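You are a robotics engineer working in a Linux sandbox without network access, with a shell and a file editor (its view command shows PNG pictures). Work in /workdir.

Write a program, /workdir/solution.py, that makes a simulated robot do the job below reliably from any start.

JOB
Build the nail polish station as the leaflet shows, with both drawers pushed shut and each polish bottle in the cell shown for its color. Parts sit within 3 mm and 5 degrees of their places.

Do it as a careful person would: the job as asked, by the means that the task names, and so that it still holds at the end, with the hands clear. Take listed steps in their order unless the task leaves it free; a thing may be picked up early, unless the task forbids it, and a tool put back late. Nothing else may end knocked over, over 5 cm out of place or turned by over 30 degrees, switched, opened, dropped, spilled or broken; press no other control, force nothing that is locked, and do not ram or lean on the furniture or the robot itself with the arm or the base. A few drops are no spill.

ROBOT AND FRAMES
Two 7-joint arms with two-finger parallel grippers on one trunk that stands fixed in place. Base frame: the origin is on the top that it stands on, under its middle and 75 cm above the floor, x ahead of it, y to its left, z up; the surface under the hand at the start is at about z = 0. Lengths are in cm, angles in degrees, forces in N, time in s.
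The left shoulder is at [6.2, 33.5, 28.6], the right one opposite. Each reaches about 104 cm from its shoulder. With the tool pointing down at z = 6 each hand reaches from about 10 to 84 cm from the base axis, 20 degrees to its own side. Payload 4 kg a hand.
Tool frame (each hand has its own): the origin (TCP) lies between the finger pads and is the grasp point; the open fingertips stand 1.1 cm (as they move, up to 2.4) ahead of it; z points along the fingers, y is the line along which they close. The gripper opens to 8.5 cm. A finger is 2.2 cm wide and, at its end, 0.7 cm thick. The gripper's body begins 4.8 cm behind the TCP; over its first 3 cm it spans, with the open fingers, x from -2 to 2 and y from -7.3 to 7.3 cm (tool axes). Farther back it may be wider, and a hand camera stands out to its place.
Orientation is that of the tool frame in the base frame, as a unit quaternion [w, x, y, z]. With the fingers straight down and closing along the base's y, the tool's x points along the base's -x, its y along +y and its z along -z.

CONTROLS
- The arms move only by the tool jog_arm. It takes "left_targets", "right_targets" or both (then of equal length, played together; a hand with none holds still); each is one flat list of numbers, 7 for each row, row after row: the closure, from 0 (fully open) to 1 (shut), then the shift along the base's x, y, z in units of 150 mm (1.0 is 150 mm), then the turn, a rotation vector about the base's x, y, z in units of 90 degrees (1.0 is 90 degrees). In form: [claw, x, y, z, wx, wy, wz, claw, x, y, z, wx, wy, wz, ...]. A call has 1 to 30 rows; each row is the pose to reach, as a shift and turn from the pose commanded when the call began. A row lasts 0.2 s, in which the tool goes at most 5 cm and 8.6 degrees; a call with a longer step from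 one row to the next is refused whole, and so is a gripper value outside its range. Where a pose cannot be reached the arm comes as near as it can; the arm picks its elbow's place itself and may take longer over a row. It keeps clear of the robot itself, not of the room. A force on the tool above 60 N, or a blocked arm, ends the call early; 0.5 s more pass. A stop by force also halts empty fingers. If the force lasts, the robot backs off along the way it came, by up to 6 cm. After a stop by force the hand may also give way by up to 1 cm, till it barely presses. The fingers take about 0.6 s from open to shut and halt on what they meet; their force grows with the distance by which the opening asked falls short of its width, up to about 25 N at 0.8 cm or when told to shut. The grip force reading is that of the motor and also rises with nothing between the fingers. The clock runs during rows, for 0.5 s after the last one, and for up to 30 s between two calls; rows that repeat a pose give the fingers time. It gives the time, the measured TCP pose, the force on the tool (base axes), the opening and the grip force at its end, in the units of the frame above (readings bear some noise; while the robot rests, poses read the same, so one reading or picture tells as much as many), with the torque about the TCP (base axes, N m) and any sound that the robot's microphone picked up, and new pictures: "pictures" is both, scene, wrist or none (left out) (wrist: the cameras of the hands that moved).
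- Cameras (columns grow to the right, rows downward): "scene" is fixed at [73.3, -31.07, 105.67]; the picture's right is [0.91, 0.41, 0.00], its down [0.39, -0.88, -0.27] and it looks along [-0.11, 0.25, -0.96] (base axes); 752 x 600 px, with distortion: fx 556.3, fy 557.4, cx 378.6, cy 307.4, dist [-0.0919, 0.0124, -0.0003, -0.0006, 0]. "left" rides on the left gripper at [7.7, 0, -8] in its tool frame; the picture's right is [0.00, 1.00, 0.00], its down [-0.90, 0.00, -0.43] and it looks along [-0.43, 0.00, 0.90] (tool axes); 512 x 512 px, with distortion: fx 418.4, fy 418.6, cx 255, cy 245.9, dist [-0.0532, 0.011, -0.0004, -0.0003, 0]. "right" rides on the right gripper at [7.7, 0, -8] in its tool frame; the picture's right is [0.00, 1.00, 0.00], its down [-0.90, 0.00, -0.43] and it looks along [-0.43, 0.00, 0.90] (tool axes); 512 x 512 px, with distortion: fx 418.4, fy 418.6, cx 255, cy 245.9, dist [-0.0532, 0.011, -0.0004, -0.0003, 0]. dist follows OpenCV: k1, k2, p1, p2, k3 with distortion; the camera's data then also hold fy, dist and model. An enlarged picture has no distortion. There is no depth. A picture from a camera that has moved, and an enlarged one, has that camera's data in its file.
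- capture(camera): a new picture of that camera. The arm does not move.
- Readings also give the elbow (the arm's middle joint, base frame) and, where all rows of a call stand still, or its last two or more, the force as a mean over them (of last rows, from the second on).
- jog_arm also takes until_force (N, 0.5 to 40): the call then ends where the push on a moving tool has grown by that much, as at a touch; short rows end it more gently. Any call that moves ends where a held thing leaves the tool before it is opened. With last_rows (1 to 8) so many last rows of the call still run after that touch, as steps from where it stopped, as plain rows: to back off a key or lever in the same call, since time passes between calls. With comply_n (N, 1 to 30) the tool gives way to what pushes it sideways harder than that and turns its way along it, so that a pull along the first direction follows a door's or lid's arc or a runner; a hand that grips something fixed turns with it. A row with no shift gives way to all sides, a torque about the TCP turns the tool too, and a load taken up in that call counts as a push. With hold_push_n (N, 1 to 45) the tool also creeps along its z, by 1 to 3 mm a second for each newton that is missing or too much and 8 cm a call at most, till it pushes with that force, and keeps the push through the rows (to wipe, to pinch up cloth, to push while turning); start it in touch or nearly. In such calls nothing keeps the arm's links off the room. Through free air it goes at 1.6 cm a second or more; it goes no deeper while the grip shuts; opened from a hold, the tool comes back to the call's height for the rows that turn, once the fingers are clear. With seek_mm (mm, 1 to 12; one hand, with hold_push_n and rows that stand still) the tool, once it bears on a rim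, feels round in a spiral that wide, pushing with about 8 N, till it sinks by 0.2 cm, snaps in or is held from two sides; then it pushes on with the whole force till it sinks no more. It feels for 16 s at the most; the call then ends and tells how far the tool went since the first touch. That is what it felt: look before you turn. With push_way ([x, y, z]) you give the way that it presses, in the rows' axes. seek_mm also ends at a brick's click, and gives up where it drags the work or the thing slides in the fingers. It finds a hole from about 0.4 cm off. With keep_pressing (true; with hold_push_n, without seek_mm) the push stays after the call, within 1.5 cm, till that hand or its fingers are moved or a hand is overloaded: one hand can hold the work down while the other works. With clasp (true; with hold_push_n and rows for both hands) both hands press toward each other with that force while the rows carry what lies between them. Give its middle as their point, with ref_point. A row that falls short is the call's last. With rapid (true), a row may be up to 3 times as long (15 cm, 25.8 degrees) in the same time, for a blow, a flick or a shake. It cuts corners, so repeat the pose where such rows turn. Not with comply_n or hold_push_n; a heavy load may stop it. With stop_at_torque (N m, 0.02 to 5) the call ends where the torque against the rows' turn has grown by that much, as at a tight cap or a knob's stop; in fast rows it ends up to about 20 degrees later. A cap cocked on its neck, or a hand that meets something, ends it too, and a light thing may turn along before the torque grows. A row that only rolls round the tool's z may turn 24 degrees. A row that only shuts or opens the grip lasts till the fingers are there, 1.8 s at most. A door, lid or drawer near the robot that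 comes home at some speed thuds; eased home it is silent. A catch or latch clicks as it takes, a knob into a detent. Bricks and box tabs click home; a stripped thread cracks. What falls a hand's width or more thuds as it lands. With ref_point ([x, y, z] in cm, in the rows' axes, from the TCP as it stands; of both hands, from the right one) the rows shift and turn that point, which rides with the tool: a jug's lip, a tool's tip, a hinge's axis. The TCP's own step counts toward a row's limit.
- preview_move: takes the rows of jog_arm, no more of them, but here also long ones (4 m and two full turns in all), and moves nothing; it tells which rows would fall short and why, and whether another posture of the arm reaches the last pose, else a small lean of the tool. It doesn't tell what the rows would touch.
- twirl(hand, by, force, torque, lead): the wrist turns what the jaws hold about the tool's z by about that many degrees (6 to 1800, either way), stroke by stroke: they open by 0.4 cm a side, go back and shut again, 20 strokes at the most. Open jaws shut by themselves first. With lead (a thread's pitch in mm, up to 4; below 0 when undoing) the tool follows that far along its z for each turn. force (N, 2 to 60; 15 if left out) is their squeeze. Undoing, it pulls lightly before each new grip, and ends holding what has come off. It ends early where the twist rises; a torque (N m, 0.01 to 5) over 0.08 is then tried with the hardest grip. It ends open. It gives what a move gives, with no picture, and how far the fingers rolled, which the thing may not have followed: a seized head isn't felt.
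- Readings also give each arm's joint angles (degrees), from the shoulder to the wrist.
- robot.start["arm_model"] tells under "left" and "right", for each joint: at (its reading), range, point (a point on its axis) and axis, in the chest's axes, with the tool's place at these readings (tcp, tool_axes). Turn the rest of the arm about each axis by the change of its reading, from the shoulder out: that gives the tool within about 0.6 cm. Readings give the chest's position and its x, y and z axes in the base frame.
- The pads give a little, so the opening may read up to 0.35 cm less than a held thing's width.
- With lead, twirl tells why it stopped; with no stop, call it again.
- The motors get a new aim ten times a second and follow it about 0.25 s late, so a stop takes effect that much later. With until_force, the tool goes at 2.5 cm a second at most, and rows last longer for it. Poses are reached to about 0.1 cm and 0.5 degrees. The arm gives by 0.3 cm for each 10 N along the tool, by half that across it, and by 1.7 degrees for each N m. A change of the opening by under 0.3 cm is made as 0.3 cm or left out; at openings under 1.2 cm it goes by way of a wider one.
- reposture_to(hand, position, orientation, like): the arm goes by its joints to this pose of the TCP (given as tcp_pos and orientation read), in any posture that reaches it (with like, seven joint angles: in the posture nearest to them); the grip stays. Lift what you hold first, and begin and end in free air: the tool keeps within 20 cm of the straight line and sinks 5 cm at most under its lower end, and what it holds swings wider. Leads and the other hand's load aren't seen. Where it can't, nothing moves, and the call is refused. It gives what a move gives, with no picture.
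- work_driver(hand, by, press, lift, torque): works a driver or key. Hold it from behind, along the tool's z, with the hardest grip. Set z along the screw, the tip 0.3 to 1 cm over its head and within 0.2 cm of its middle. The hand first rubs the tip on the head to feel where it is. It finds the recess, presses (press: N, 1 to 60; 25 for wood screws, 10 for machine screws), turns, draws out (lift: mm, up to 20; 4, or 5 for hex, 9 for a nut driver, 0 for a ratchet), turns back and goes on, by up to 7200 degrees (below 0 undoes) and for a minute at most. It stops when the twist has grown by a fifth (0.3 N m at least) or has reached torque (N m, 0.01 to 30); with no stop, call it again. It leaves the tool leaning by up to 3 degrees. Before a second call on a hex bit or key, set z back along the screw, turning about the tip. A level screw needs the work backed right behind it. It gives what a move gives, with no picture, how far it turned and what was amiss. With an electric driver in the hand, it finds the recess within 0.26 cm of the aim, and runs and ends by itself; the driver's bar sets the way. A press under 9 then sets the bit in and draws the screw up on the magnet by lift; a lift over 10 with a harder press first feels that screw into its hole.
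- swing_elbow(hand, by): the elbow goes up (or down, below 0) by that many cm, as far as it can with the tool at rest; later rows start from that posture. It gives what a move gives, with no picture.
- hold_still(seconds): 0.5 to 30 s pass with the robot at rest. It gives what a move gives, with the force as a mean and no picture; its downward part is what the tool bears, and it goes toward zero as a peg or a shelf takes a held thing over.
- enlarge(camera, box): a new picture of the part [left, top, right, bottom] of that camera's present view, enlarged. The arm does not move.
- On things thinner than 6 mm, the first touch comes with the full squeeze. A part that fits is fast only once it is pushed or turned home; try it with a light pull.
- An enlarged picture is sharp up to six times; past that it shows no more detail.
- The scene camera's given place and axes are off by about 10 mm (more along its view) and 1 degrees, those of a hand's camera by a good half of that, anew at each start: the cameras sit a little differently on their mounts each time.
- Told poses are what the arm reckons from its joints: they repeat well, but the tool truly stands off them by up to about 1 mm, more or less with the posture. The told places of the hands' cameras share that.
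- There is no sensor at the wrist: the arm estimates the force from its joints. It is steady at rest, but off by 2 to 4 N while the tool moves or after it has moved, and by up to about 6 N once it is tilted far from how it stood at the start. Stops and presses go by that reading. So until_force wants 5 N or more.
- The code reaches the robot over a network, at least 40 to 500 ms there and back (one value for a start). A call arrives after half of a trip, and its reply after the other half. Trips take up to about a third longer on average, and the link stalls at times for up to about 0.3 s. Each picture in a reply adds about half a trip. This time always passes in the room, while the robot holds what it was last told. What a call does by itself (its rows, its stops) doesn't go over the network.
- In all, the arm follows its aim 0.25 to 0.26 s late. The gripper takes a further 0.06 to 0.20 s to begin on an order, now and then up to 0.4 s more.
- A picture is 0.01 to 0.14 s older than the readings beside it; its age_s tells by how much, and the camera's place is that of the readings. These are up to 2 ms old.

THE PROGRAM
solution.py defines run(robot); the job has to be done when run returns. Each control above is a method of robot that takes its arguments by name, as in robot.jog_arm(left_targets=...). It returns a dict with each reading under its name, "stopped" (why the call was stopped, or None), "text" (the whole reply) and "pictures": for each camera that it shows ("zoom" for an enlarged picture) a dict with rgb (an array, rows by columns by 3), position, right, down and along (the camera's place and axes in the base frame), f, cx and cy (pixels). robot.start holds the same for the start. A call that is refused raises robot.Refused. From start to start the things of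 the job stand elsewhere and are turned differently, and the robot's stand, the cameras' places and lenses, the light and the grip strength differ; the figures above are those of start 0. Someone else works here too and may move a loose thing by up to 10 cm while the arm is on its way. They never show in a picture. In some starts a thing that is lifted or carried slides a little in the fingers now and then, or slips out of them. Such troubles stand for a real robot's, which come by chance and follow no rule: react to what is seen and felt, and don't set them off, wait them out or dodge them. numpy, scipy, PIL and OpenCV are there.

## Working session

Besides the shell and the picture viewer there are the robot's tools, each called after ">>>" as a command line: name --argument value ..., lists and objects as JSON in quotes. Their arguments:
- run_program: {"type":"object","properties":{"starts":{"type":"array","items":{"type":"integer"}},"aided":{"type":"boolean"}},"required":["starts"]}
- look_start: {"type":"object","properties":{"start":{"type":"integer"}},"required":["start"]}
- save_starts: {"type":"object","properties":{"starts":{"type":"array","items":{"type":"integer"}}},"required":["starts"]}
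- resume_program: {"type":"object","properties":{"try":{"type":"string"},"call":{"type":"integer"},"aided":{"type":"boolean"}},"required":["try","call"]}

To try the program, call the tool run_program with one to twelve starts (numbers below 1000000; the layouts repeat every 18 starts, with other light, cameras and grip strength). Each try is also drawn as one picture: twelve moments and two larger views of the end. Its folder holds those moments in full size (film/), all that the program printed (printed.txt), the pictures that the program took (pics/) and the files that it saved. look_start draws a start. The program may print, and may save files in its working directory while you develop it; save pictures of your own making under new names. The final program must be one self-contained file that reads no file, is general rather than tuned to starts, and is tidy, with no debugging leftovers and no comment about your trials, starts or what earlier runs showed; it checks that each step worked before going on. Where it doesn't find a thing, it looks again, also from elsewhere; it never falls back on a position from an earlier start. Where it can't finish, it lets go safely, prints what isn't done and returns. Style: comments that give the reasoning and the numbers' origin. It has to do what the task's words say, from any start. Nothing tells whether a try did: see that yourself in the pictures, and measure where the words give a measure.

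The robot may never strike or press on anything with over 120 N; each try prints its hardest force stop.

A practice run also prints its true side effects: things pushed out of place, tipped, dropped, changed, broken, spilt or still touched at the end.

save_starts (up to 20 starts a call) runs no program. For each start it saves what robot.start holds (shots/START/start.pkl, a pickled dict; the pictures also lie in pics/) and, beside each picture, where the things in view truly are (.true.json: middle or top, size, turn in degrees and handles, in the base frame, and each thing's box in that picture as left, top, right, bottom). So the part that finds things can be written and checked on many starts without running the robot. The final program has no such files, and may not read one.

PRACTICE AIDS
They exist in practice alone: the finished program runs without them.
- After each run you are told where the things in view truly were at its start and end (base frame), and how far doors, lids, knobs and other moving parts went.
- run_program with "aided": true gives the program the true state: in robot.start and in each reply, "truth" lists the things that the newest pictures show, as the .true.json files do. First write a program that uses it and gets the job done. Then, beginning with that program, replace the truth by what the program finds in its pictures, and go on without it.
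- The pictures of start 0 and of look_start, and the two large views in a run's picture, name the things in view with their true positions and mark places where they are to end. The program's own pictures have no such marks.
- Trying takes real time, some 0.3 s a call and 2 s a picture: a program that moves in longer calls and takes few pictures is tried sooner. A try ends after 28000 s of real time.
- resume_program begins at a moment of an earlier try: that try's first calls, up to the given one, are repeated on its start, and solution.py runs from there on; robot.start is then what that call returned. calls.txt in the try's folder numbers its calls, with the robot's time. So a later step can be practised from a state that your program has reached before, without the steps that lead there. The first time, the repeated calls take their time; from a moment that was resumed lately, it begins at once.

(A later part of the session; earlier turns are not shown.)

View /workdir/v/a.jpg

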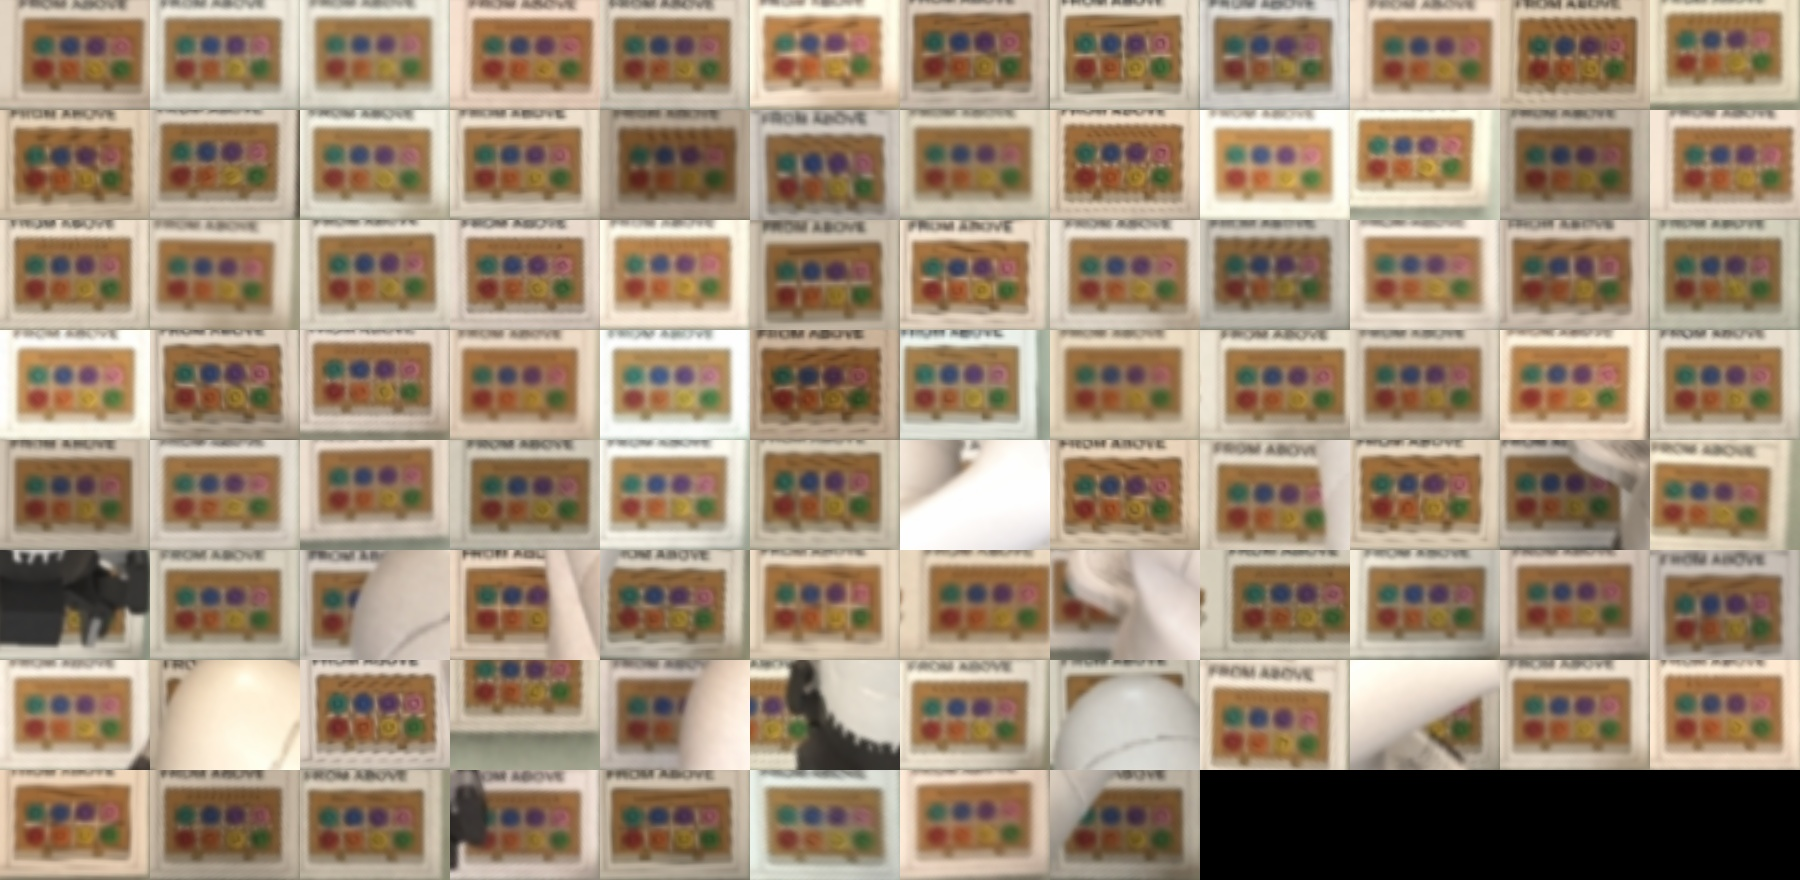

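```bash
cd /workdir && cat mk.sh && wc -l src/*.py && cat full.py && cat devtail.py | head -80
```

```text
#!/bin/sh
# mk.sh [extra files]: development build
cd /workdir; cat src/[a-z]_*.py devtail.py "$@" > solution.py
   126 src/a_geom.py
   225 src/b_shapes.py
   326 src/c_vision.py
   266 src/d_arm.py
   168 src/e_room.py
    99 src/f_look.py
   181 src/g_find.py
   346 src/h_survey.py
   278 src/i_plan.py
   410 src/j_handle.py
   150 src/k_mend.py
   290 src/l_build.py
  2865 total
def run(robot):
    job=Builder(robot); JOB.append(job); go_on(job)
# ---- development only ----
import pickle, time, os
np.set_printoptions(precision=2,suppress=True,linewidth=250,formatter={'float':lambda x:('%.2f'%x).rstrip('0').rstrip('.')})
CALLS=[0]; LOG=[]
_call=Link.call
def _counted(self,name,**k):
    r=_call(self,name,**k); CALLS[0]+=1
    if r.get('stopped') and 'as much as was asked' not in r['stopped']:
        import traceback; TRACE('STOP',None,[],'/'.join(f.name for f in traceback.extract_stack()[-6:-1]),r['stopped'][:200])
    return r
Link.call=_counted
def _ls(self): return {k:(v if k!='readings' else {a:b for a,b in v.items() if a!='pictures'}) for k,v in self.__dict__.items() if k!='robot'}
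Link.__getstate__=_ls
import io
class _P(pickle.Pickler):
    def reducer_override(self,o):
        if type(o).__name__ in globals() and globals()[type(o).__name__] is type(o) and type(o).__module__==Shape.__module__ and not isinstance(o,BaseException):
            st=o.__getstate__() if type(o) is Link else dict(o.__dict__)
            if type(o) is View: st.pop('smooth',None)
            if isinstance(o,Shape):
                for n,v in globals().items():
                    if v is o: return (eval,(n,))
            return (eval,('object.__new__(%s)'%type(o).__name__,),st)
        return NotImplemented
def dump(o,name):
    with open(name,'wb') as f: _P(f).dump(o)
class _U(pickle.Unpickler):
    def find_class(self,m,n):
        if n=='eval': return lambda s: eval(s,globals())
        return super().find_class(m,n)
def undump(name):
    with open(name,'rb') as f: o=_U(f).load()
    if isinstance(o,tuple) and hasattr(o[0],'things'):
        if hasattr(o[0],'full_rack'):
            for t in o[0].things: t.seat=t.__dict__.pop('pose'); t.holder=None; t.riders=[]
            for t in getattr(o[0],'plates',[]): t.sit_in(o[0].rack)
            del o[0].full_rack
        o[0].trunk=o[0].things[:3]
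        if not hasattr(o[0],'at_rest'): o[0].failed=[]; o[0].at_rest={h.name:Body(h,h.chain.solve(o[0].rest(h))[0]) for h in o[0].hands}
        for t in o[0].things: t.__dict__.setdefault('last',NOWHERE)
        for t in getattr(o[0],'drawers',[]):
            for s in DRAWER_SEATS:
                if t.holder and np.array_equal(t.seat,s): t.seat=s
        for h in o[0].hands:
            if not hasattr(h,'aimed'): h.aimed=h.told
            if not hasattr(h,'bent'): h.posture,h.bent=np.zeros(7),h.mount
        for v in getattr(o[0],'lenses',{}).values(): wake(v)
    return o
def wake(v):
    if not hasattr(v,'smooth'): v.smooth=cv2.GaussianBlur(v.rgb.astype(np.float32),(0,0),0.7)
    return v
def checkpoint(job,label=''):
    dump((job,CALLS[0]),'ck_%d.pkl'%CALLS[0]); TRACE('CK',None,[],label)
def resume(robot,path):
    job,CALLS[0]=undump(path); job.link.robot=robot; job.link.readings.update(robot.start); return job
def overlay(view,things,others=(),scale=1):
    wake(view)
    im=cv2.resize(view.rgb,None,fx=scale,fy=scale,interpolation=cv2.INTER_CUBIC) if scale!=1 else view.rgb.copy()
    for t in things:
        own,px,n,pol=seen_edges(view,t,others)
        if len(own)<1: continue
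        off,c=find_edges(view,px,n,pol,3)
        for p,o,cc in zip(px,off,c):
            col=(0,255,0) if abs(o)<1.5 and cc>MIN_CONTRAST else (255,0,0)
            cv2.circle(im,tuple(np.round(((p+.5)*scale-.5)*16).astype(int).tolist()),12,col,-1,cv2.LINE_AA,4)
    return im
def strip(ims,name,n=4):
    h=max(i.shape[0] for i in ims); w=max(i.shape[1] for i in ims); n=min(n,len(ims))
    o=np.zeros(((len(ims)+n-1)//n*h,n*w,3),np.uint8)
    for k,i in enumerate(ims): o[k//n*h:k//n*h+i.shape[0],k%n*w:k%n*w+i.shape[1]]=i
    cv2.imwrite(name,o[...,::-1])
def true_pose(t):
    return shift(t['centre'][0],t['centre'][1],t['foot_top_z'][0])@turn('z',t['yaw'])
NT=[0]; QUIET=set()
def TRACE(tag,thing,views,*vals,things=None):
    NT[0]+=1; os.makedirs('tr',exist_ok=True)
    with open('trace.txt','a') as f: print(NT[0],'c%d'%CALLS[0],'t%d'%(JOB[0].link.readings['time_s'] if JOB else 0),tag,thing.name if thing else '',*[np.round(v,2) if not isinstance(v,(str,type(None),bool,np.bool_)) else v for v in vals],file=f)
    if views and JOB: strip([overlay(v,things or [thing],JOB[0].things) for v in views],'tr/%03d_%s.jpg'%(NT[0],tag),3)
JOB=[]
FULL_RACK=None
```

```bash
cd /workdir && cat src/l_build.py
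```

```text
# --------------------------------------------------------------------------
# The leaflet's steps.
# --------------------------------------------------------------------------

SLOT_FLOOR = 0.8
# The middle panel goes in first: the base can be dragged by it.
PANEL_SEATS = {side: shift(*SHORT_SLOTS[k], SLOT_FLOOR) @ turn('z', 90)
               for side, k in (('middle', 1), ('left', 0), ('right', 2))}
TRAY_SEAT = shift(0, 0.6, 5.8)
DRAWER_SEATS = [shift(x, 0.26, BASE_TOP) for x in (-4.4, 4.4)]
CELLS = {colour: shift(x, y, WELL_FLOOR)
         for y, row in ((1.1, ('teal', 'blue', 'purple', 'pink')), (-3.1, ('red', 'orange', 'yellow', 'green')))
         for colour, x in zip(row, (-6.35, -2.1, 2.1, 6.35))}
MIRROR_SEAT = shift(0, MIRROR_SLOT_Y, 1.5)


def drawn_out(seat, by):
    """A drawer drawn out, its front raised so that its back edge rides on the base and clears the tray."""
    return seat @ shift(0, 5 - by, 0) @ turn('x', -1.5) @ shift(0, -5, 0)


def is_shut(drawer):
    return any(drawer.seat is seat for seat in DRAWER_SEATS)


def drawer_way(seat):
    """From over the tray's height down to the opening, and in till the hand nears the tray."""
    return np.array([[raised(drawn_out(seat, 11.3), 9.5), drawn_out(seat, 11.3), drawn_out(seat, 5.7)]])


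class Builder(Mender):
    """Does the leaflet's steps in their order."""

    def __init__(self, robot):
        super().__init__(robot)
        self.dragged = self.cleared = self.inspected = False

    def steps(self):
        """For each step: what it is, whether it is done, and the function that does it."""
        def put(what, part, anchor, seat, depth, clear):
            return what, part.holder is anchor, functools.partial(self.insert, part, anchor, seat, depth, clear)

        yield 'finding the parts', self.surveyed, self.survey
        if not self.surveyed:
            return
        base, tray, plates = self.base, self.tray, self.plates
        in_base, in_well = BASE_TOP - SLOT_FLOOR, TRAY_TOP - WELL_FLOOR
        # The last figure lifts each part over all that is in the station by then.
        for (side, seat), panel in zip(PANEL_SEATS.items(), plates):
            yield put(f'the {side} panel', panel, base, seat, in_base, 6.5)
            if side == 'middle':
                yield 'room for the drawers', self.dragged, functools.partial(self.drag_base, panel)
                yield 'room round the base', self.cleared, self.clear_round_base
        yield put('the long panel', plates[3], base, shift(0, LONG_SLOT_Y, SLOT_FLOOR), in_base, 6.5)
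        yield put('the tray', tray, base, TRAY_SEAT, 0.4, 4.5)
        for count, which in enumerate(('first', 'second')):
            yield f'the {which} drawer', sum(map(is_shut, self.drawers)) > count, self.next_drawer
        yield put('the long divider', plates[4], tray, shift(0, GROOVE_Y, WELL_FLOOR), in_well, 6.5)
        for side, divider, x in zip(('left', 'middle', 'right'), plates[5:], GROOVES_X):
            yield put(f'the {side} divider', divider, tray, shift(x, GROOVE_Y, WELL_FLOOR) @ turn('z', 90), in_well, 6.5)
        for colour, cell in CELLS.items():
            yield put(f'the {colour} bottle', self.bottles[colour], tray, cell, in_well, 8.5)
        yield put('the mirror', plates[8], tray, MIRROR_SEAT, TRAY_TOP - MIRROR_SEAT[2, 3], 8.0)
        yield 'the last look', self.inspected, self.inspect

    def undone(self):
        return [(what, step) for what, done, step in self.steps() if not done]

    def build(self):
        """Always do the first step that isn't done, till all are or one has failed too often."""
        mishap, mishaps, streak = None, collections.Counter(), 0
        while self.undone():
            what, _ = self.undone()[0]
            if mishaps[what] == (10 if self.surveyed else 3):
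                return
            try:
                if isinstance(mishap, NoGrip):
                    self.make_room(mishap.thing, mishap.ways)
                elif mishap and self.surveyed:
                    self.recover(afresh=streak % 3 == 0)
                _, step = self.undone()[0]      # putting things right may have changed what it takes
                step()
                mishap, streak, self.failed = None, 0, []
                checkpoint(self, what)  # DEV
            except Trouble as trouble:
                print(f'{what}: {trouble}')
                TRACE('trouble', None, [self.picture()], str(trouble), things=self.things[-1:])  # DEV
                checkpoint(self, 'trouble')  # DEV
                mishap, streak = trouble, streak + 1 if any(hand.held for hand in self.hands) else 0
                mishaps[what] += 1

    def inspect(self):
        """Look at the finished station from the front. What is not in its place after all is done again."""
        self.locate(self.base)
        parts = [thing for thing in self.things if self.in_station(thing)]
        points = apply(self.base.pose, box_points(STATION.boxes, 4))
        views = [self.close_up(None, points)]
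        for hand in sorted(self.hands, key=lambda hand: hand.side * self.base.pose[1, 1]):
            if self.go_and_see(hand, self.viewpoints(hand, points, (35, 50), (34, 40), [self.body(self.other(hand))],
                                                     lambda eye: unit(self.base.middle - eye) @ self.base.pose[:3, 1], parts)):
                views.insert(0, self.picture(hand))
                break
        self.fit_anchor(views, self.base)
        TRACE('inspect', self.base, views, *['%s %.2f/%d' % (part.name.split()[-1][:3], *support(views[0], part, self.things, 0.1)) for part in parts])  # DEV
        for drawer in self.drawers if len(views) > 1 else ():       # from above, the tray may hide the knobs
            # White on white, its front tells little; but a drawer that has come out takes its knob along.
            outs = np.arange(0, 8, 0.25)
            shares = np.array([brass(views[0], drawer.pose @ shift(0, -out)) for out in outs])
            TRACE('drawer', drawer, [], shares[:10])  # DEV
            if shares[0] < shares.max() - 0.2:
                drawer.seat = drawer.seat @ shift(0, -outs[shares.argmax()] - 0.5)
                raise Trouble('a drawer has come out again')
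        for bottle in self.bottles.values():
            shares = [share for share in (self.colour_share(view, bottle) for view in views) if not np.isnan(share)]
            if max(shares, default=1) < 0.3:
                bottle.lose()
                raise Trouble(f'the {bottle.name} is not in its cell')
        self.inspected = True

    def finish(self):
        """Leave nothing in the fingers, and the hands clear."""
        for hand in self.hands:
            try:
                if hand.held:
                    self.lay_down(hand)
                self.park(hand)
            except Trouble as trouble:
                print(trouble)

    def clear_round_base(self):
        """Move away the bottles that the finished station would shield from the hands."""
        fixed = [thing for thing in self.things if thing.shape in (RACK, MAT, LEAFLET, BASKET, MIRROR)]
        for bottle in self.bottles.values():
            if (box_distance(bottle.middle, self.base.pose, BASE.boxes) < 12
                    and not any(self.holds(bottle, fixed + [Thing('station', STATION, self.base.pose)]))):
                self.put_aside(bottle)
        self.cleared = True

    def drag_base(self, panel):
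        """If something stands where the drawers have to go in, drag the base by a panel to where nothing does."""
        def meets(pose, boxes, thing, margin):
            points = apply(thing.pose, box_points(thing.shape.boxes, 2))
            return box_distance(points, pose, boxes).min() < margin

        start, near = self.base.pose, [thing for thing in self.standing(self.base, panel)
                                       if np.linalg.norm(thing.middle - self.base.middle) < thing.radius + 35]
        stay = [thing for thing in near if thing not in self.plates[:4] and thing.shape not in (TRAY, DRAWER)]
        options = []
        for move in moves(x=(12, 2), y=(12, 2), rz=(30, 10)):
            distance, angle = apart(np.eye(4), move)
            # The pads are too narrow to turn the base on the spot, but it turns readily while it slides.
            if angle <= 3 * distance:
                options.append((distance + angle / 5, start @ move))
        least, way = np.inf, None
        for effort, pose in sorted(options, key=lambda option: option[0]):
            if effort >= least:
                break
            # Moving a bottle away counts as much as a short drag.
            cost = effort + sum(3 if thing.shape is BOTTLE else np.inf for thing in stay if meets(pose, LANES, thing, 0.2))
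            if cost < least and effort < 1:
                least = cost
            elif cost < least and self.within_table(pose[:3, 3]) > 8:
                poses = between(start, pose, 2)
                if (not any(meets(step, BASE.boxes, thing, 1.0) for step in poses[1:] for thing in near)
                        and self.plan_drag(panel, poses @ panel.seat)):
                    least, way = cost, poses @ panel.seat
        TRACE('drag', panel, [], least)  # DEV
        if way is None:
            self.dragged = True
            return
        seat = panel.seat
        plan = self.grasp(panel, None, way, self.plan_drag)
        self.watch(plan, panel, way)
        stopped = plan.hand.line(way[-1] @ plan.grip.tool, 0.6, until_force=25)     # it slides at 10 to 20 N
        TRACE('dragged', panel, [], to_vector(inverse(way[0]) @ way[-1]), plan.hand.reading('wrist_force'), stopped)  # DEV
        self.let_go(plan.hand, plan.grip.opening)
        self.base.pose = levelled(panel.pose @ inverse(seat), 0)
        self.verify(plan.hand, panel, self.base, seat)
        if stopped:
            raise Trouble('the base met something as it was dragged')
        self.dragged = True

    def plan_drag(self, panel, way):
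        """The best Plan to take a panel where it stands, and lead it along the way. None if there is none."""
        # Held right down at the base, the panel isn't levered out of its slot.
        grips = plate_grips(panel.shape, (0, -1.5, 1.5), 3.7)
        if apart(panel.pose, way[0])[0] > 1:
            raise Trouble('the base has moved')
        tools = np.array([[backed(way[0] @ grip.tool, HOVER), *(way @ grip.tool), backed(way[-1] @ grip.tool, RETREAT)]
                          for grip in grips])
        found = self.best_run(tools, grips[0].opening, self.standing(panel), np.array([grip.cost for grip in grips]))
        return found and Plan(found[0], grips[found[1]], panel.pose, 0, found[2], found[2], 0.0)

    def next_drawer(self):
        """Put in whichever drawer is easiest, into whichever opening is free, and push it shut."""
        seated = [drawer for drawer in self.drawers if drawer.holder]
        if all(map(is_shut, seated)):
            seats = [seat for seat in DRAWER_SEATS if all(drawer.seat[0, 3] * seat[0, 3] < 0 for drawer in seated)]
            drawers = [drawer for drawer in self.drawers if self.hand_with(drawer)] or \
                      [drawer for drawer in self.drawers if not drawer.holder]

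            def cost(pair):
                plan = self.plan(pair[0], self.base.pose @ drawer_way(pair[1]))
                return plan.cost if plan else np.inf
            self.slide_in(*min(itertools.product(drawers, seats), key=cost))
        self.push_shut(next(drawer for drawer in self.drawers if drawer.holder and not is_shut(drawer)))

    def slide_in(self, drawer, seat):
        """Set a drawer into its opening, far enough for it to rest there."""
        plan, way = self.bring(drawer, self.base, drawer_way(seat))
        hand, (_, before, within) = plan.hand, way
        self.carry(hand, raised(self.base.pose @ before, 0.5))
        for attempt, aside in enumerate((0, 0, 0.15, -0.15, 0.3, -0.3)):      # the opening leaves 0.1 a side
            self.measure(hand, self.base, [self.third_view(plan, self.base, way)] if attempt == 1 else [])
            # Aimed a hair low, its back edge is sure to lie on the base.
            aim, out = shift(aside, 0, -0.08), None
            self.carry(hand, self.base.pose @ aim @ before)
            try:
                out = self.feel_in(hand, seat, aim @ drawn_out(seat, 8.3))      # 1.3 cm in between the panels
                if out > -8.9:
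                    out = self.feel_in(hand, seat, aim @ within)
            finally:
                if out is None or out < -7:     # it must not stay half under the tray
                    self.carry(hand, raised(self.base.pose @ before, 0.3), 0.5)
            if out >= -7:
                self.let_go(hand, hand.grip.opening)
                return drawer.sit_in(self.base, seat @ shift(0, out))
        raise Trouble('the drawer does not go in')

    def feel_in(self, hand, seat, goal):
        """Slide the held drawer toward a pose in the base, till it meets something. Returns its y from the seat."""
        way = inverse(self.base.pose) @ hand.tool @ hand.in_hand
        stopped = hand.nudge(self.base.pose[:3, 1] * (goal[1, 3] - way[1, 3]), 0.3, until_force=TOUCH)
        self.measure(hand, self.base)
        TRACE('enter', hand.held, [], to_vector(inverse(self.base.pose @ goal) @ hand.held.pose), hand.reading('wrist_force'), stopped)  # DEV
        return (inverse(self.base.pose @ seat) @ hand.held.pose)[1, 3]

    def push_shut(self, drawer):
        """Push on a drawer's knob with the edge of the shut fingers."""
        seat = min(DRAWER_SEATS, key=lambda seat: apart(seat, drawer.seat)[0])
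        out = (inverse(seat) @ drawer.seat)[1, 3]

        def tool(y, z, lean, flip):
            """The fingers' edge at the knob of a drawer that is y from shut."""
            edge = seat @ shift(0, y - 6.5, z + 1.5) @ turn('z', -90) @ turn('y', lean) @ shift(1.1)
            return backed(edge @ turn('z', flip) @ DOWN, fingertip(0))

        # The hand is wider than the fingers, so it leans out to keep off the tray. Where the drawer
        # opens away from the robot, reach may be short: then it begins leaning in, and rights itself.
        leans = [(first, last, flip) for first, last in ((10, 10), (20, 20), (30, 30), (-5, 10), (-15, 10))
                 for flip in (0, 180)]
        runs = np.array([[tool(out - 1.2, 7, first, flip), tool(out - 1.2, 0, first, flip),
                          tool(out / 2 - 0.4, 0, (first + last) / 2, flip), tool(0.35, 0, last, flip)]
                         for first, last, flip in leans])
        found = self.best_run(self.base.pose @ runs, 0.0, self.standing(drawer),
                              np.array([(last - first) / 10 for first, last, _ in leans]))
        if not found:
            raise Trouble('no hand can get at the knob of the drawer')
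        hand, index, _ = found
        (above, behind, _, shut), (_, *push) = runs[index], leans[index]
        hand.set_gap(0)
        self.travel(hand, self.base.pose @ above)
        self.move(hand, self.base.pose @ behind, 1.5)
        # Aimed well past shut, the push ends by touch. Much more force than that would shove the station.
        stopped = hand.line(self.base.pose @ shift(0, 0.5) @ shut, 0.5, until_force=TOUCH)
        reached = hand.tool @ inverse(tool(0, 0, *push)) @ seat     # the drawer is at least this far in
        TRACE('pushed', drawer, [], to_vector(inverse(self.base.pose @ shut) @ hand.tool), hand.reading('wrist_force'), stopped)  # DEV
        self.move(hand, shift(*self.base.pose[:3, :3] @ (0, -1.5, 3)) @ hand.tool, 1.5)
        hand.set_gap(FULL_GAP)
        drawer.seat = seat.copy()
        views = self.both_views(hand, [self.base])
        self.fit_anchor(views, self.base)
        # Measured against the station as it stands now, since a drawer that jams takes the station along.
        out = (inverse(self.base.pose @ seat) @ reached)[1, 3]
        TRACE('shut', drawer, views, out, brass(views[0], self.base.pose @ seat), things=[self.base])  # DEV
        if out < -0.45 or not stopped and max(brass(view, self.base.pose @ seat) for view in views) < 0.2:
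            drawer.seat = seat @ shift(0, min(out, 0) - 1)
            raise Trouble('the drawer is not shut yet')
        drawer.seat = seat


def run(robot):
    builder = Builder(robot)
    JOB.append(builder)  # DEV
    try:
        builder.build()
    finally:
        builder.finish()
    if undone := builder.undone():
        print('Not done:', ', '.join(what for what, _ in undone))
```

```bash
cd /workdir && cat src/a_geom.py src/b_shapes.py
```

```text
import collections
import functools
import itertools

import cv2
import numpy as np
from scipy.optimize import least_squares
from scipy.spatial.distance import cdist
from scipy.spatial.transform import Rotation

# --------------------------------------------------------------------------
# Poses. All are 4 x 4 matrices; lengths are in cm and angles in degrees.
# --------------------------------------------------------------------------

UP = np.array([0.0, 0.0, 1.0])


def shift(x=0.0, y=0.0, z=0.0):
    pose = np.eye(4)
    pose[:3, 3] = x, y, z
    return pose


def turn(axis, degrees):
    """A turn about the axis 'x', 'y' or 'z'."""
    i = 'xyz'.index(axis)
    j, k = (i + 1) % 3, (i + 2) % 3
    pose = np.eye(4)
    pose[j, j] = pose[k, k] = np.cos(np.radians(degrees))
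    pose[k, j] = np.sin(np.radians(degrees))
    pose[j, k] = -pose[k, j]
    return pose


def make_pose(position, axes):
    pose = shift(*position)
    pose[:3, :3] = Rotation.from_matrix(axes).as_matrix()   # squares up rounded axes
    return pose


def inverse(pose):
    back = np.eye(4)
    back[:3, :3] = pose[:3, :3].T
    back[:3, 3] = -pose[:3, :3].T @ pose[:3, 3]
    return back


def apply(pose, points):
    return np.asarray(points, float) @ pose[:3, :3].T + pose[:3, 3]


def from_vector(six):
    """The pose for a shift and a rotation vector in degrees."""
    pose = shift(*six[:3])
    pose[:3, :3] = Rotation.from_rotvec(six[3:], degrees=True).as_matrix()
    return pose


def to_vector(pose):
    return np.r_[pose[:3, 3], Rotation.from_matrix(pose[:3, :3]).as_rotvec(degrees=True)]


def step_between(start, end):
    """The shift and the turn from one pose to another, in the base's axes."""
    spin = Rotation.from_matrix(end[:3, :3] @ start[:3, :3].T).as_rotvec(degrees=True)
    return np.r_[end[:3, 3] - start[:3, 3], spin]


def stepped(pose, six):
    """The pose after a shift and a turn about its own origin, in the base's axes."""
    moved = from_vector(six)
    moved[:3, :3] = moved[:3, :3] @ pose[:3, :3]
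    moved[:3, 3] += pose[:3, 3]
    return moved


def raised(pose, by):
    return shift(0, 0, by) @ pose


def backed(tool, by):
    """The tool's pose drawn back along its fingers."""
    return tool @ shift(0, 0, -by)


def levelled(pose, height):
    return shift(*pose[:2, 3], height) @ turn('z', yaw_of(pose))


def between(start, end, spacing):
    """Poses along the straight way from one pose to another, both included."""
    six = step_between(start, end)
    count = int(max(np.linalg.norm(six[:3]), np.linalg.norm(six[3:]) / 4) / spacing) + 2
    return np.array([stepped(start, share * six) for share in np.linspace(0, 1, count)])


def apart(a, b):
    """Distance and angle between two poses."""
    six = step_between(a, b)
    return np.linalg.norm(six[:3]), np.linalg.norm(six[3:])


def yaw_of(pose):
    return np.degrees(np.arctan2(pose[1, 0], pose[0, 0]))


def lean_of(pose):
    """How far the pose's z axis is from upright."""
    return np.degrees(np.arccos(np.clip(pose[2, 2], -1.0, 1.0)))


def box_about(middle, half, count=2):
    """The corners of a cube, or a finer grid of points in it."""
    return np.add(middle, list(itertools.product(np.linspace(-half, half, count), repeat=3)))


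NOWHERE = shift(0, 0, -1000)    # the pose of a thing that hasn't been found


def TRACE(*a): pass  # DEV
def FUMBLE(*a): pass  # DEV
def unit(vectors):
    vectors = np.asarray(vectors, float)
    return vectors / np.maximum(np.linalg.norm(vectors, axis=-1, keepdims=True), 1e-9)


# --------------------------------------------------------------------------
# The kit's shapes, measured in close pictures. A part's x runs along its length,
# y to its back and z up, from the middle of its underside.
# --------------------------------------------------------------------------

class Shape:
    """Solid boxes (to hide things and to keep clear of) and the straight edges that show."""

    def __init__(self, boxes, spacing=0.25):
        self.boxes = np.array(boxes, float).reshape(-1, 3, 2).transpose(0, 2, 1)   # low, high corner
        self.screens = self.boxes
        self.spacing = spacing
        self.points, self.along, self.outward = (np.zeros((0, 3)) for _ in range(3))
        self.polarity = np.zeros(0)
        self.names = []  # DEV

    @property
    def size(self):
        return np.ptp(self.boxes.reshape(-1, 3), axis=0)

    @property
    def middle(self):
        return self.boxes[:, 0].min(axis=0) + self.size / 2

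    def edge(self, start, end, outward, polarity=0, trim=0.08):
        """polarity 1: the picture is darker on the edge's outward side; 0.5: mostly so; 0: either way."""
        start, end = np.array(start, float), np.array(end, float)
        length = np.linalg.norm(end - start)
        count = max(3, int(length / self.spacing))
        share = np.linspace(trim, length - trim, count)[:, None] / length
        self.points = np.r_[self.points, start + share * (end - start)]
        self.along = np.r_[self.along, np.tile(unit(end - start), (count, 1))]
        self.outward = np.r_[self.outward, np.tile(outward, (count, 1))]
        self.polarity = np.r_[self.polarity, np.full(count, polarity)]
        self.names += [(tuple(start.round(3).tolist()), tuple(end.round(3).tolist()))] * count  # DEV

    def rim(self, xs, ys, z, hole=False, polarity=0, trim=0.1):
        """A level rectangle: the outline of a face, or of a hole in one."""
        for side in (0, 1):
            sign = (2 * side - 1) * (-1 if hole else 1)
            self.edge((xs[0], ys[side], z), (xs[1], ys[side], z), (0, sign, 0), polarity, trim)
            self.edge((xs[side], ys[0], z), (xs[side], ys[1], z), (sign, 0, 0), polarity, trim)

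    def uprights(self, xs, ys, zs):
        for (i, x), (j, y) in itertools.product(enumerate(xs), enumerate(ys)):
            self.edge((x, y, zs[0]), (x, y, zs[1]), (2 * i - 1, 2 * j - 1, 0))

    def groove(self, mouth, inward):
        """The outline of a divider's groove, 0.5 wide and 0.3 deep, in the top of a wall."""
        mouth, inward = np.array(mouth), np.array(inward)
        across = 0.25 * np.cross(UP, inward)
        self.edge(mouth + 0.3 * inward - across, mouth + 0.3 * inward + across, -inward, 1)
        for side in (-across, across):
            self.edge(mouth + side, mouth + side + 0.3 * inward, -unit(side), 1)

    def outline(self, view, to_camera):
        """The points that the shape itself doesn't hide, their normals in the picture, polarity."""
        eye = inverse(to_camera)[:3, 3]
        keep = ~hidden(self.points, eye, np.eye(4), self.screens, -0.01)
        points = self.points[keep]

        def image_of(vectors):
            return (view.pixels(apply(to_camera, points + 0.01 * vectors[keep]))
                    - view.pixels(apply(to_camera, points)))

        tangent = unit(image_of(self.along))
        normals = np.stack([-tangent[:, 1], tangent[:, 0]], axis=1)
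        normals *= np.where(np.sum(normals * image_of(self.outward), axis=1) < 0, -1, 1)[:, None]
        return points, normals, self.polarity[keep]


def around(middle, width):
    return middle - width / 2, middle + width / 2


BASE_TOP = 1.8
SHORT_SLOTS = [(x, 0.15) for x in (-8.8, 0.0, 8.8)]
LONG_SLOT_Y = 5.56


def base_shape():
    shape = Shape([[around(0, 20), around(0, 13.7), (0, BASE_TOP)]])
    shape.rim(around(0, 20), around(0, 13.7), BASE_TOP, polarity=0.5, trim=0.8)   # round corners
    # Where its side is lit like its top, only the shadow under its rounded foot shows.
    shape.rim(around(0, 20), around(0, 13.7), 0.27, polarity=1, trim=0.8)
    for x, y in SHORT_SLOTS:
        shape.rim(around(x, 0.7), around(y, 9.0), BASE_TOP, hole=True, polarity=1)
    shape.rim(around(0, 17.1), around(LONG_SLOT_Y, 0.7), BASE_TOP, hole=True, polarity=1)
    return shape


TRAY_TOP = 4.0
WELL_FLOOR = 1.0
WELL_X, WELL_Y = (-8.3, 8.3), (-5.0, 3.0)
GROOVES_X = (-4.25, 0.0, 4.25)
GROOVE_Y = -1.0
MIRROR_SLOT_Y = 4.6


def tray_shape():
    xs, ys, zs = around(0, 19.4), around(0, 11.7), (0, TRAY_TOP)
    shape = Shape([[xs, ys, (0, WELL_FLOOR)], [xs, (ys[0], WELL_Y[0]), zs], [xs, (WELL_Y[1], ys[1]), zs],
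                   [(xs[0], WELL_X[0]), ys, zs], [(WELL_X[1], xs[1]), ys, zs]])
    shape.rim(xs, ys, TRAY_TOP, trim=0.5)
    shape.rim(xs, ys, 0.0, trim=0.5)
    shape.rim(WELL_X, WELL_Y, TRAY_TOP, hole=True, polarity=1)
    shape.rim(around(0, 12.1), around(MIRROR_SLOT_Y, 0.55), TRAY_TOP, hole=True, polarity=1)
    for side in (0, 1):
        shape.groove((WELL_X[side], GROOVE_Y, TRAY_TOP), (2 * side - 1, 0, 0))
        for x in GROOVES_X:
            shape.groove((x, WELL_Y[side], TRAY_TOP), (0, 2 * side - 1, 0))
    return shape


def drawer_shape():
    xs, ys, zs, wall = around(0, 8.0), around(0, 10.0), (0, 3.8), 0.4
    inner_x, inner_y = around(0, 8.0 - 2 * wall), around(0, 10.0 - 2 * wall)
    shape = Shape([[xs, ys, (0, wall)], [xs, (ys[0], inner_y[0]), zs], [xs, (inner_y[1], ys[1]), zs],
                   [(xs[0], inner_x[0]), ys, zs], [(inner_x[1], xs[1]), ys, zs],
                   [around(0, 1.4), (-6.4, -5.0), around(1.9, 1.4)]])
    shape.rim(xs, ys, zs[1], polarity=1, trim=0.2)
    shape.rim(inner_x, inner_y, zs[1], hole=True, polarity=1)
    shape.rim(xs, ys, 0.12, trim=0.2)       # rounded off, so the shadow begins a little way up
    ring = np.array([(np.cos(angle), 0, np.sin(angle)) for angle in np.radians(np.arange(0, 361, 45))])
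    for a, b in zip(ring, ring[1:]):
        shape.edge((0, -6.35, 1.9) + 0.76 * a, (0, -6.35, 1.9) + 0.76 * b, unit(a + b))
    shape.screens = shape.boxes[:-1]        # the knob's box would hide the knob's own rim
    return shape


def plate_shape(length, thickness, height, notches=(), notched_top=True):
    """A flat part on edge. Notches are 0.45 wide and go half way through its height."""
    xs, ys = around(0, length), around(0, thickness)
    shape = Shape([[xs, ys, (0, height)]])
    notched, whole = (height, 0.0) if notched_top else (0.0, height)
    shape.rim(xs, ys, whole)
    shape.uprights(xs, ys, (0, height))
    ends = [xs[0], *itertools.chain(*(around(x, 0.45) for x in notches)), xs[1]]
    for piece in zip(ends[::2], ends[1::2]):
        shape.rim(piece, ys, notched)
    for x in notches:
        shape.uprights(around(x, 0.45), ys, sorted((height / 2, notched)))
    return shape


SHORT_PANEL = plate_shape(8.9, 0.6, 5.4)
LONG_PANEL = plate_shape(17.0, 0.6, 5.4)
LONG_DIVIDER = plate_shape(17.1, 0.4, 3.0, GROOVES_X)
SHORT_DIVIDER = plate_shape(8.5, 0.4, 3.0, (0.0,), notched_top=False)
MIRROR = plate_shape(12.0, 0.5, 11.0)
PLATES = (SHORT_PANEL, LONG_PANEL, LONG_DIVIDER, SHORT_DIVIDER, MIRROR)


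def slab_shape(length, width, height):
    shape = Shape([[around(0, length), around(0, width), (0, height)]], spacing=0.5)
    shape.rim(around(0, length), around(0, width), height, polarity=-1, trim=0.8)
    return shape


RACK = slab_shape(25.0, 31.0, 1.2)
MAT = slab_shape(25.0, 33.0, 0.8)

# The rack holds each flat part in a slot of its own: name, shape, pose in the rack.
RACKED = ([('short panel', SHORT_PANEL, shift(x, -2.8, 0.4) @ turn('z', 90)) for x in (6, -2, -10)]
          + [('long panel', LONG_PANEL, shift(0, 5.5, 0.4)), ('long divider', LONG_DIVIDER, shift(0, 9.5, 0.4))]
          + [('short divider', SHORT_DIVIDER, shift(x, -2.8, 0.4) @ turn('z', 90)) for x in (10, 2, -6)]
          + [('mirror', MIRROR, shift(0, 13.5, 0.4))])


def leaflet_shape():
    """An A3 sheet that leans back at 60 degrees, with the room behind it for its stand."""
    foot, head, half = np.array([0, 0, 0.7]), np.array([0, 15.2, 26.5]), np.array([21.0, 0, 0])
    # Its top, which the hands swing over, gets 1.5 cm to spare: one camera places it no better.
    shape = Shape([[around(0, 42 + k / 4), (1.25 * k, 17.5), (0, 2.7 + 2.3 * k)] for k in range(12)], spacing=0.7)
    shape.edge(foot - half, foot + half, (0, -1, 0), 1)
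    shape.edge(head - half, head + half, (0, 1, 0), 1)
    for side in (-half, half):
        shape.edge(foot + side, head + side, unit(side), 1)
    shape.screens = shape.boxes[:0]     # the boxes enclose the sheet, yet don't hide it
    return shape


LEAFLET = leaflet_shape()
BASKET = Shape([[around(0, 28), around(0, 35), (0, 12)]])     # with 3 cm to spare all round


class BottleShape(Shape):
    """A body of revolution. Its outline is that of two convex pieces: the flask and the cap."""

    PROFILES = ([(1.55, 0.0), (1.7, 0.2), (1.7, 3.2), (0.8, 4.05)], [(0.78, 4.05), (0.65, 7.2)])

    def __init__(self):
        super().__init__([[around(0, 3.4), around(0, 2.0), (0, 3.5)], [around(0, 2.0), around(0, 3.4), (0, 3.5)],
                          [around(0, 2.8), around(0, 2.8), (0, 3.5)], [around(0, 1.5), around(0, 1.5), (0, 7.2)]])
        angles = np.radians(np.arange(0, 360, 10))
        self.pieces = [np.array([(r * np.cos(a), r * np.sin(a), z) for r, z in profile for a in angles])
                       for profile in self.PROFILES]

    def hulls(self, view, to_camera):
        """For each piece, the corners of its outline in the bottle's frame and in the picture."""
        found = []
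        for piece in self.pieces:
            pixels = view.pixels(apply(to_camera, piece)).astype(np.float32)
            order = cv2.convexHull(pixels, returnPoints=False).ravel()
            found.append((piece[order], pixels[order]))
        return found

    def outline(self, view, to_camera):
        hulls = self.hulls(view, to_camera)
        points, normals = [], []
        for (corners, pixels), (_, other) in zip(hulls, hulls[::-1]):
            for i in range(len(corners)):
                count = int(np.linalg.norm(corners[i] - corners[i - 1]) / self.spacing) + 1
                dx, dy = unit(pixels[i] - pixels[i - 1])
                for share in (np.arange(count) + 0.5) / count:
                    pixel = pixels[i - 1] + share * (pixels[i] - pixels[i - 1])
                    if cv2.pointPolygonTest(other, (float(pixel[0]), float(pixel[1])), False) < 0:
                        points.append(corners[i - 1] + share * (corners[i] - corners[i - 1]))
                        normals.append((dy, -dx))
        return np.reshape(points, (-1, 3)), np.reshape(normals, (-1, 2)), np.zeros(len(points))


BASE, TRAY, DRAWER, BOTTLE = base_shape(), tray_shape(), drawer_shape(), BottleShape()
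```

```bash
cd /workdir && grep -n "Trouble\|nowhere" src/*.py | grep -v "^src/l_build" | cut -c1-170; cat src/k_mend.py
```

```text
src/d_arm.py:67:class Trouble(Exception):
src/d_arm.py:231:        except Trouble:
src/d_arm.py:256:            raise Trouble(f'the robot refused {name}: {refusal}') from refusal
src/e_room.py:5:class NoGrip(Trouble):
src/e_room.py:141:            raise Trouble(f'there is no clear way for the {hand.name} hand')
src/e_room.py:154:            raise Trouble(f'the {hand.name} arm was stopped: {stopped}')
src/h_survey.py:92:        raise Trouble(f'the {hand.name} camera gets no clear view of the base')
src/h_survey.py:171:            raise Trouble('the rack with the flat parts and the mat are not to be seen')
src/h_survey.py:212:        raise Trouble(f'the {thing.name} is nowhere to be seen')
src/j_handle.py:62:            raise Trouble(f'the {thing.name} is never where it was last seen')
src/j_handle.py:65:            raise Trouble(f'the fingers missed the {thing.name}')
src/j_handle.py:119:                raise Trouble(f'the {thing.name} has turned in the fingers')
src/j_handle.py:131:            raise Trouble(f'the {taker.name} hand missed the {thing.name}')
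src/j_handle.py:157:                raise Trouble(f'the fingers met something on the way to the {thing.name}')
src/j_handle.py:221:            raise Trouble(f'the {hand.name} arm was stopped: {stopped}')
src/j_handle.py:261:        """Raise Trouble unless that share of the thing's edges is where it should be, and nearly so in each view."""
src/j_handle.py:265:            raise Trouble(f'the {thing.name} is not where it should show in the pictures')
src/j_handle.py:358:        raise Trouble(f'the {part.name} does not go in')
src/j_handle.py:384:            raise Trouble(f'the {part.name} does not sit in its place')
src/j_handle.py:408:        raise Trouble(f'there is no place to lay the {thing.name}')
src/k_mend.py:42:            raise Trouble(f'the fingers cannot get at the {thing.name}')
# --------------------------------------------------------------------------
# Sorting things out after a mishap, or when something is in the way.
# --------------------------------------------------------------------------

class Mender(Handler):
    """Gets things back into a state from which the next step can be done."""

    def recover(self, afresh):
        """Get the hands clear, and find out anew where things are. afresh: also put down what they hold."""
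        for hand in self.hands:
            if hand.held:
                hand.set_gap(0)
                if hand.gap < 0.15:     # the thinnest part reads 0.4
                    hand.held.pose = hand.tool @ hand.in_hand
                    hand.held.lose()
                    hand.held = None
            if hand.tool[2, 3] < 20:
                hand.line(raised(hand.tool, 8), 1.0)
        for hand in self.hands:
            if hand.held and (afresh or abs(hand.gap - hand.grip.width) > 0.6):
                self.lay_down(hand)
        for thing in [self.base] + [thing for thing in self.things if thing.lost]:
            self.locate(thing)

    def make_room(self, thing, ways):
        """Find a way round a thing that no single grip takes along the ways."""
        loose, hand = [other for other in self.loose() if other is not thing], self.hand_with(thing)
        plan = not hand and lean_of(thing.pose) < 30 and self.plan(thing, ways, loose)
        if not plan and thing.shape not in (TRAY, DRAWER):
            if self.plan_handover(thing, ways):
                return self.hand_over(thing, ways)
            plan = not hand and self.plan_handover(thing, ways, loose)
        if plan:        # it would work but for some loose thing
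            self.put_aside(self.most_in_way(thing, ways[0], [plan.pick, plan.place])[1])
        elif hand:
            self.lay_down(hand)
            self.locate(thing)
        elif thing.shape not in PLATES or any(self.holds(thing, self.standing(thing))):
            self.put_aside(thing)
        elif not (self.use_another(thing) or self.lies_open(thing) and self.shove(thing) or self.stand_up(thing)):
            thing.lose()
            raise Trouble(f'the fingers cannot get at the {thing.name}')

    def most_in_way(self, thing, poses, bodies):
        """The loose thing that leaves the least room to a thing at these poses and to the arm: that room, and it."""
        swept = np.concatenate([apply(pose, box_points(thing.shape.boxes, 0.8)) for pose in poses])
        rooms = [(min(box_distance(swept, other.pose, other.shape.boxes).min(), *(body.from_things([other]) for body in bodies)), other)
                 for other in self.loose() if other is not thing]
        return min(rooms, key=lambda entry: entry[0], default=(np.inf, None))

    def put_aside(self, thing):
        """Move a thing to a free spot."""
        if thing.shape is BOTTLE and lean_of(thing.pose) > 45:
            rests = [np.eye(4)] + [lying(-1.6, 0, 0, 0) @ turn('z', roll) for roll in (0, 180)]
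        elif thing.shape in PLATES:
            rests = [shift(0, 0, thing.shape.size[1] / 2 + 0.3) @ turn('x', roll) @ shift(*-thing.shape.middle) for roll in (90, -90)]
        else:
            rests = [np.eye(4)]
        self.set_down(thing, [spot @ turn('z', spin) @ rest for spot in self.free_spots(thing)
                              for spin in range(0, 360, 30) for rest in rests])

    def use_another(self, plate):
        """Let a plate of the same kind from the rack take a fallen one's turn, which leaves more room round it."""
        for other in self.rack.riders:
            if other.shape is plate.shape and not plate.holder and any(self.holds(other, self.standing(other))):
                i, j = self.plates.index(plate), self.plates.index(other)
                self.plates[i], self.plates[j] = other, plate
                return True
        return False

    def stand_up(self, plate):
        """Tip a leaning plate back onto its foot, with an open finger under its raised edge. False if that can't be."""
        length, thickness, _ = plate.shape.size
        face = plate.pose[:3, 1] * np.sign(plate.pose[2, 1])
        frame = shift(*plate.middle[:2]) @ turn('z', np.degrees(np.arctan2(face[1], face[0])))      # x points to the foot
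        corners = apply(inverse(frame), plate.corners)
        (x, _, z), foot = corners[np.argsort(corners[:, 0])[:2]].mean(axis=0), corners[:, 0].max() - thickness
        if z < corners[:, 2].min() + 1.2:
            return False
        # The pad leans back like a plough, so the edge rides up it. It rises over what the plate rests on.
        stages = [shift(x - 0.7, 0, z + 7), shift(x - 0.7, 0, z - 0.6), shift(x + 0.1, 0, z - 0.25), shift(x + 1.1, 0, z + 0.5),
                  shift(foot, 0, z + 0.5)]
        ploughs = [(backed(shift(0, y) @ turn('y', -lean) @ shift(FULL_GAP / 2) @ turn('z', flip) @ DOWN, fingertip(FULL_GAP)),
                    abs(y) / 5 + (30 - lean) / 8)
                   for y in (0, 0.6 - length / 2, length / 2 - 0.6) for lean in (30, 20, 10) for flip in (-90, 90)]
        runs = np.array([[frame @ stage @ plough for stage in stages] for plough, _ in ploughs])
        others = [other for other in self.standing(plate) if other.shape not in (SHORT_DIVIDER, LONG_DIVIDER)]
        found = self.best_run(runs, FULL_GAP, others, np.array([cost for _, cost in ploughs]))
        TRACE('stand', plate, [], found and found[1])  # DEV
        if not found:
            return False
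        hand, (above, *poses) = found[0], runs[found[1]]
        hand.set_gap(FULL_GAP)
        self.travel(hand, above)
        seen = plate.pose
        self.refit(hand, plate)     # the hand's own camera tells best where its fingers have to go
        for pose in poses:
            stopped = hand.line(shift(*(plate.pose - seen)[:3] @ np.r_[plate.shape.middle, 1]) @ pose, 0.5, until_force=TOUCH)
            TRACE('plough', plate, [self.picture(hand)], stopped and stopped[:20], hand.reading('wrist_force'))  # DEV
            if stopped:
                break
        hand.nudge(HOVER * UP - frame[:3, 0], 0.8)
        self.locate(plate)
        return True

    def shove(self, plate):
        """Slide a fallen plate out from between its neighbours, to where it can be pinched. False if that can't be."""
        start, others = plate.pose, self.standing(plate, *self.loose())
        outline = apply(start, box_points(plate.shape.boxes, 0.8))

        def rooms(step):
            return np.array([box_distance(outline + step, other.pose, other.shape.boxes).min() for other in others])

        # The shut fingertips push with their narrow side or with their back.
        pushes = [backed(turn('y', lean) @ shift(-half) @ turn('z', spin + flip) @ DOWN, fingertip(0))
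                  for lean in (0, -15, 10) for spin, half in ((0, 1.1), (90, 0.65)) for flip in (0, 180)]
        for distance, quarter in itertools.product((3, 4, 5, 7, 10), range(4)):
            frame = shift(*plate.middle[:2], self.floor_at(*plate.middle[:2])) @ turn('z', yaw_of(start) + 90 * quarter)
            rear, step = apply(inverse(frame), outline)[:, 0].min(), distance * frame[:3, 0]
            # It may rub along what it leans on, but must not run into anything.
            if any(np.any(rooms(share * step) < np.minimum(rooms(0) - 0.3, 0.2)) for share in (0.25, 0.5, 0.75, 1)):
                continue
            plate.pose = shift(*step) @ start
            hold = self.within_table(plate.middle) > 1.5 and next(self.holds(plate, others), None)
            plate.pose = start
            stages = [shift(rear - 0.6, 0, 8), shift(rear - 0.6, 0, 0.7), shift(rear + distance, 0, 0.7)]
            runs = np.array([[frame @ stage @ push for stage in stages] for push in pushes])
            if found := hold and self.best_run(runs, 0.0, others):
                break
        else:
            return False
        hand, (above, behind, end) = found[0], runs[found[1]]
        room, other = self.most_in_way(plate, between(start, shift(*step) @ start, 2), [found[2], hold[-1]])
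        TRACE('shove', plate, [], hand.name, distance, quarter, found[1], room)  # DEV
        if room < 0.3:
            self.put_aside(other)
            return self.shove(plate)
        hand.set_gap(0)
        self.travel(hand, above)
        hand.line(behind, 1.0, until_force=TOUCH)
        # The plate may be only 4 mm thick, so the fingertips feel for the ground and go just over it.
        hand.nudge((0, 0, -1.1), 0.1, until_force=TOUCH)
        hand.nudge((0, 0, 0.15))
        hand.nudge(end[:3, 3] - behind[:3, 3], 0.5, until_force=TOUCH)
        hand.nudge(HOVER * UP - frame[:3, 0], 1.5)
        plate.pose = shift(*step) @ start
        self.locate(plate)
        return True
```

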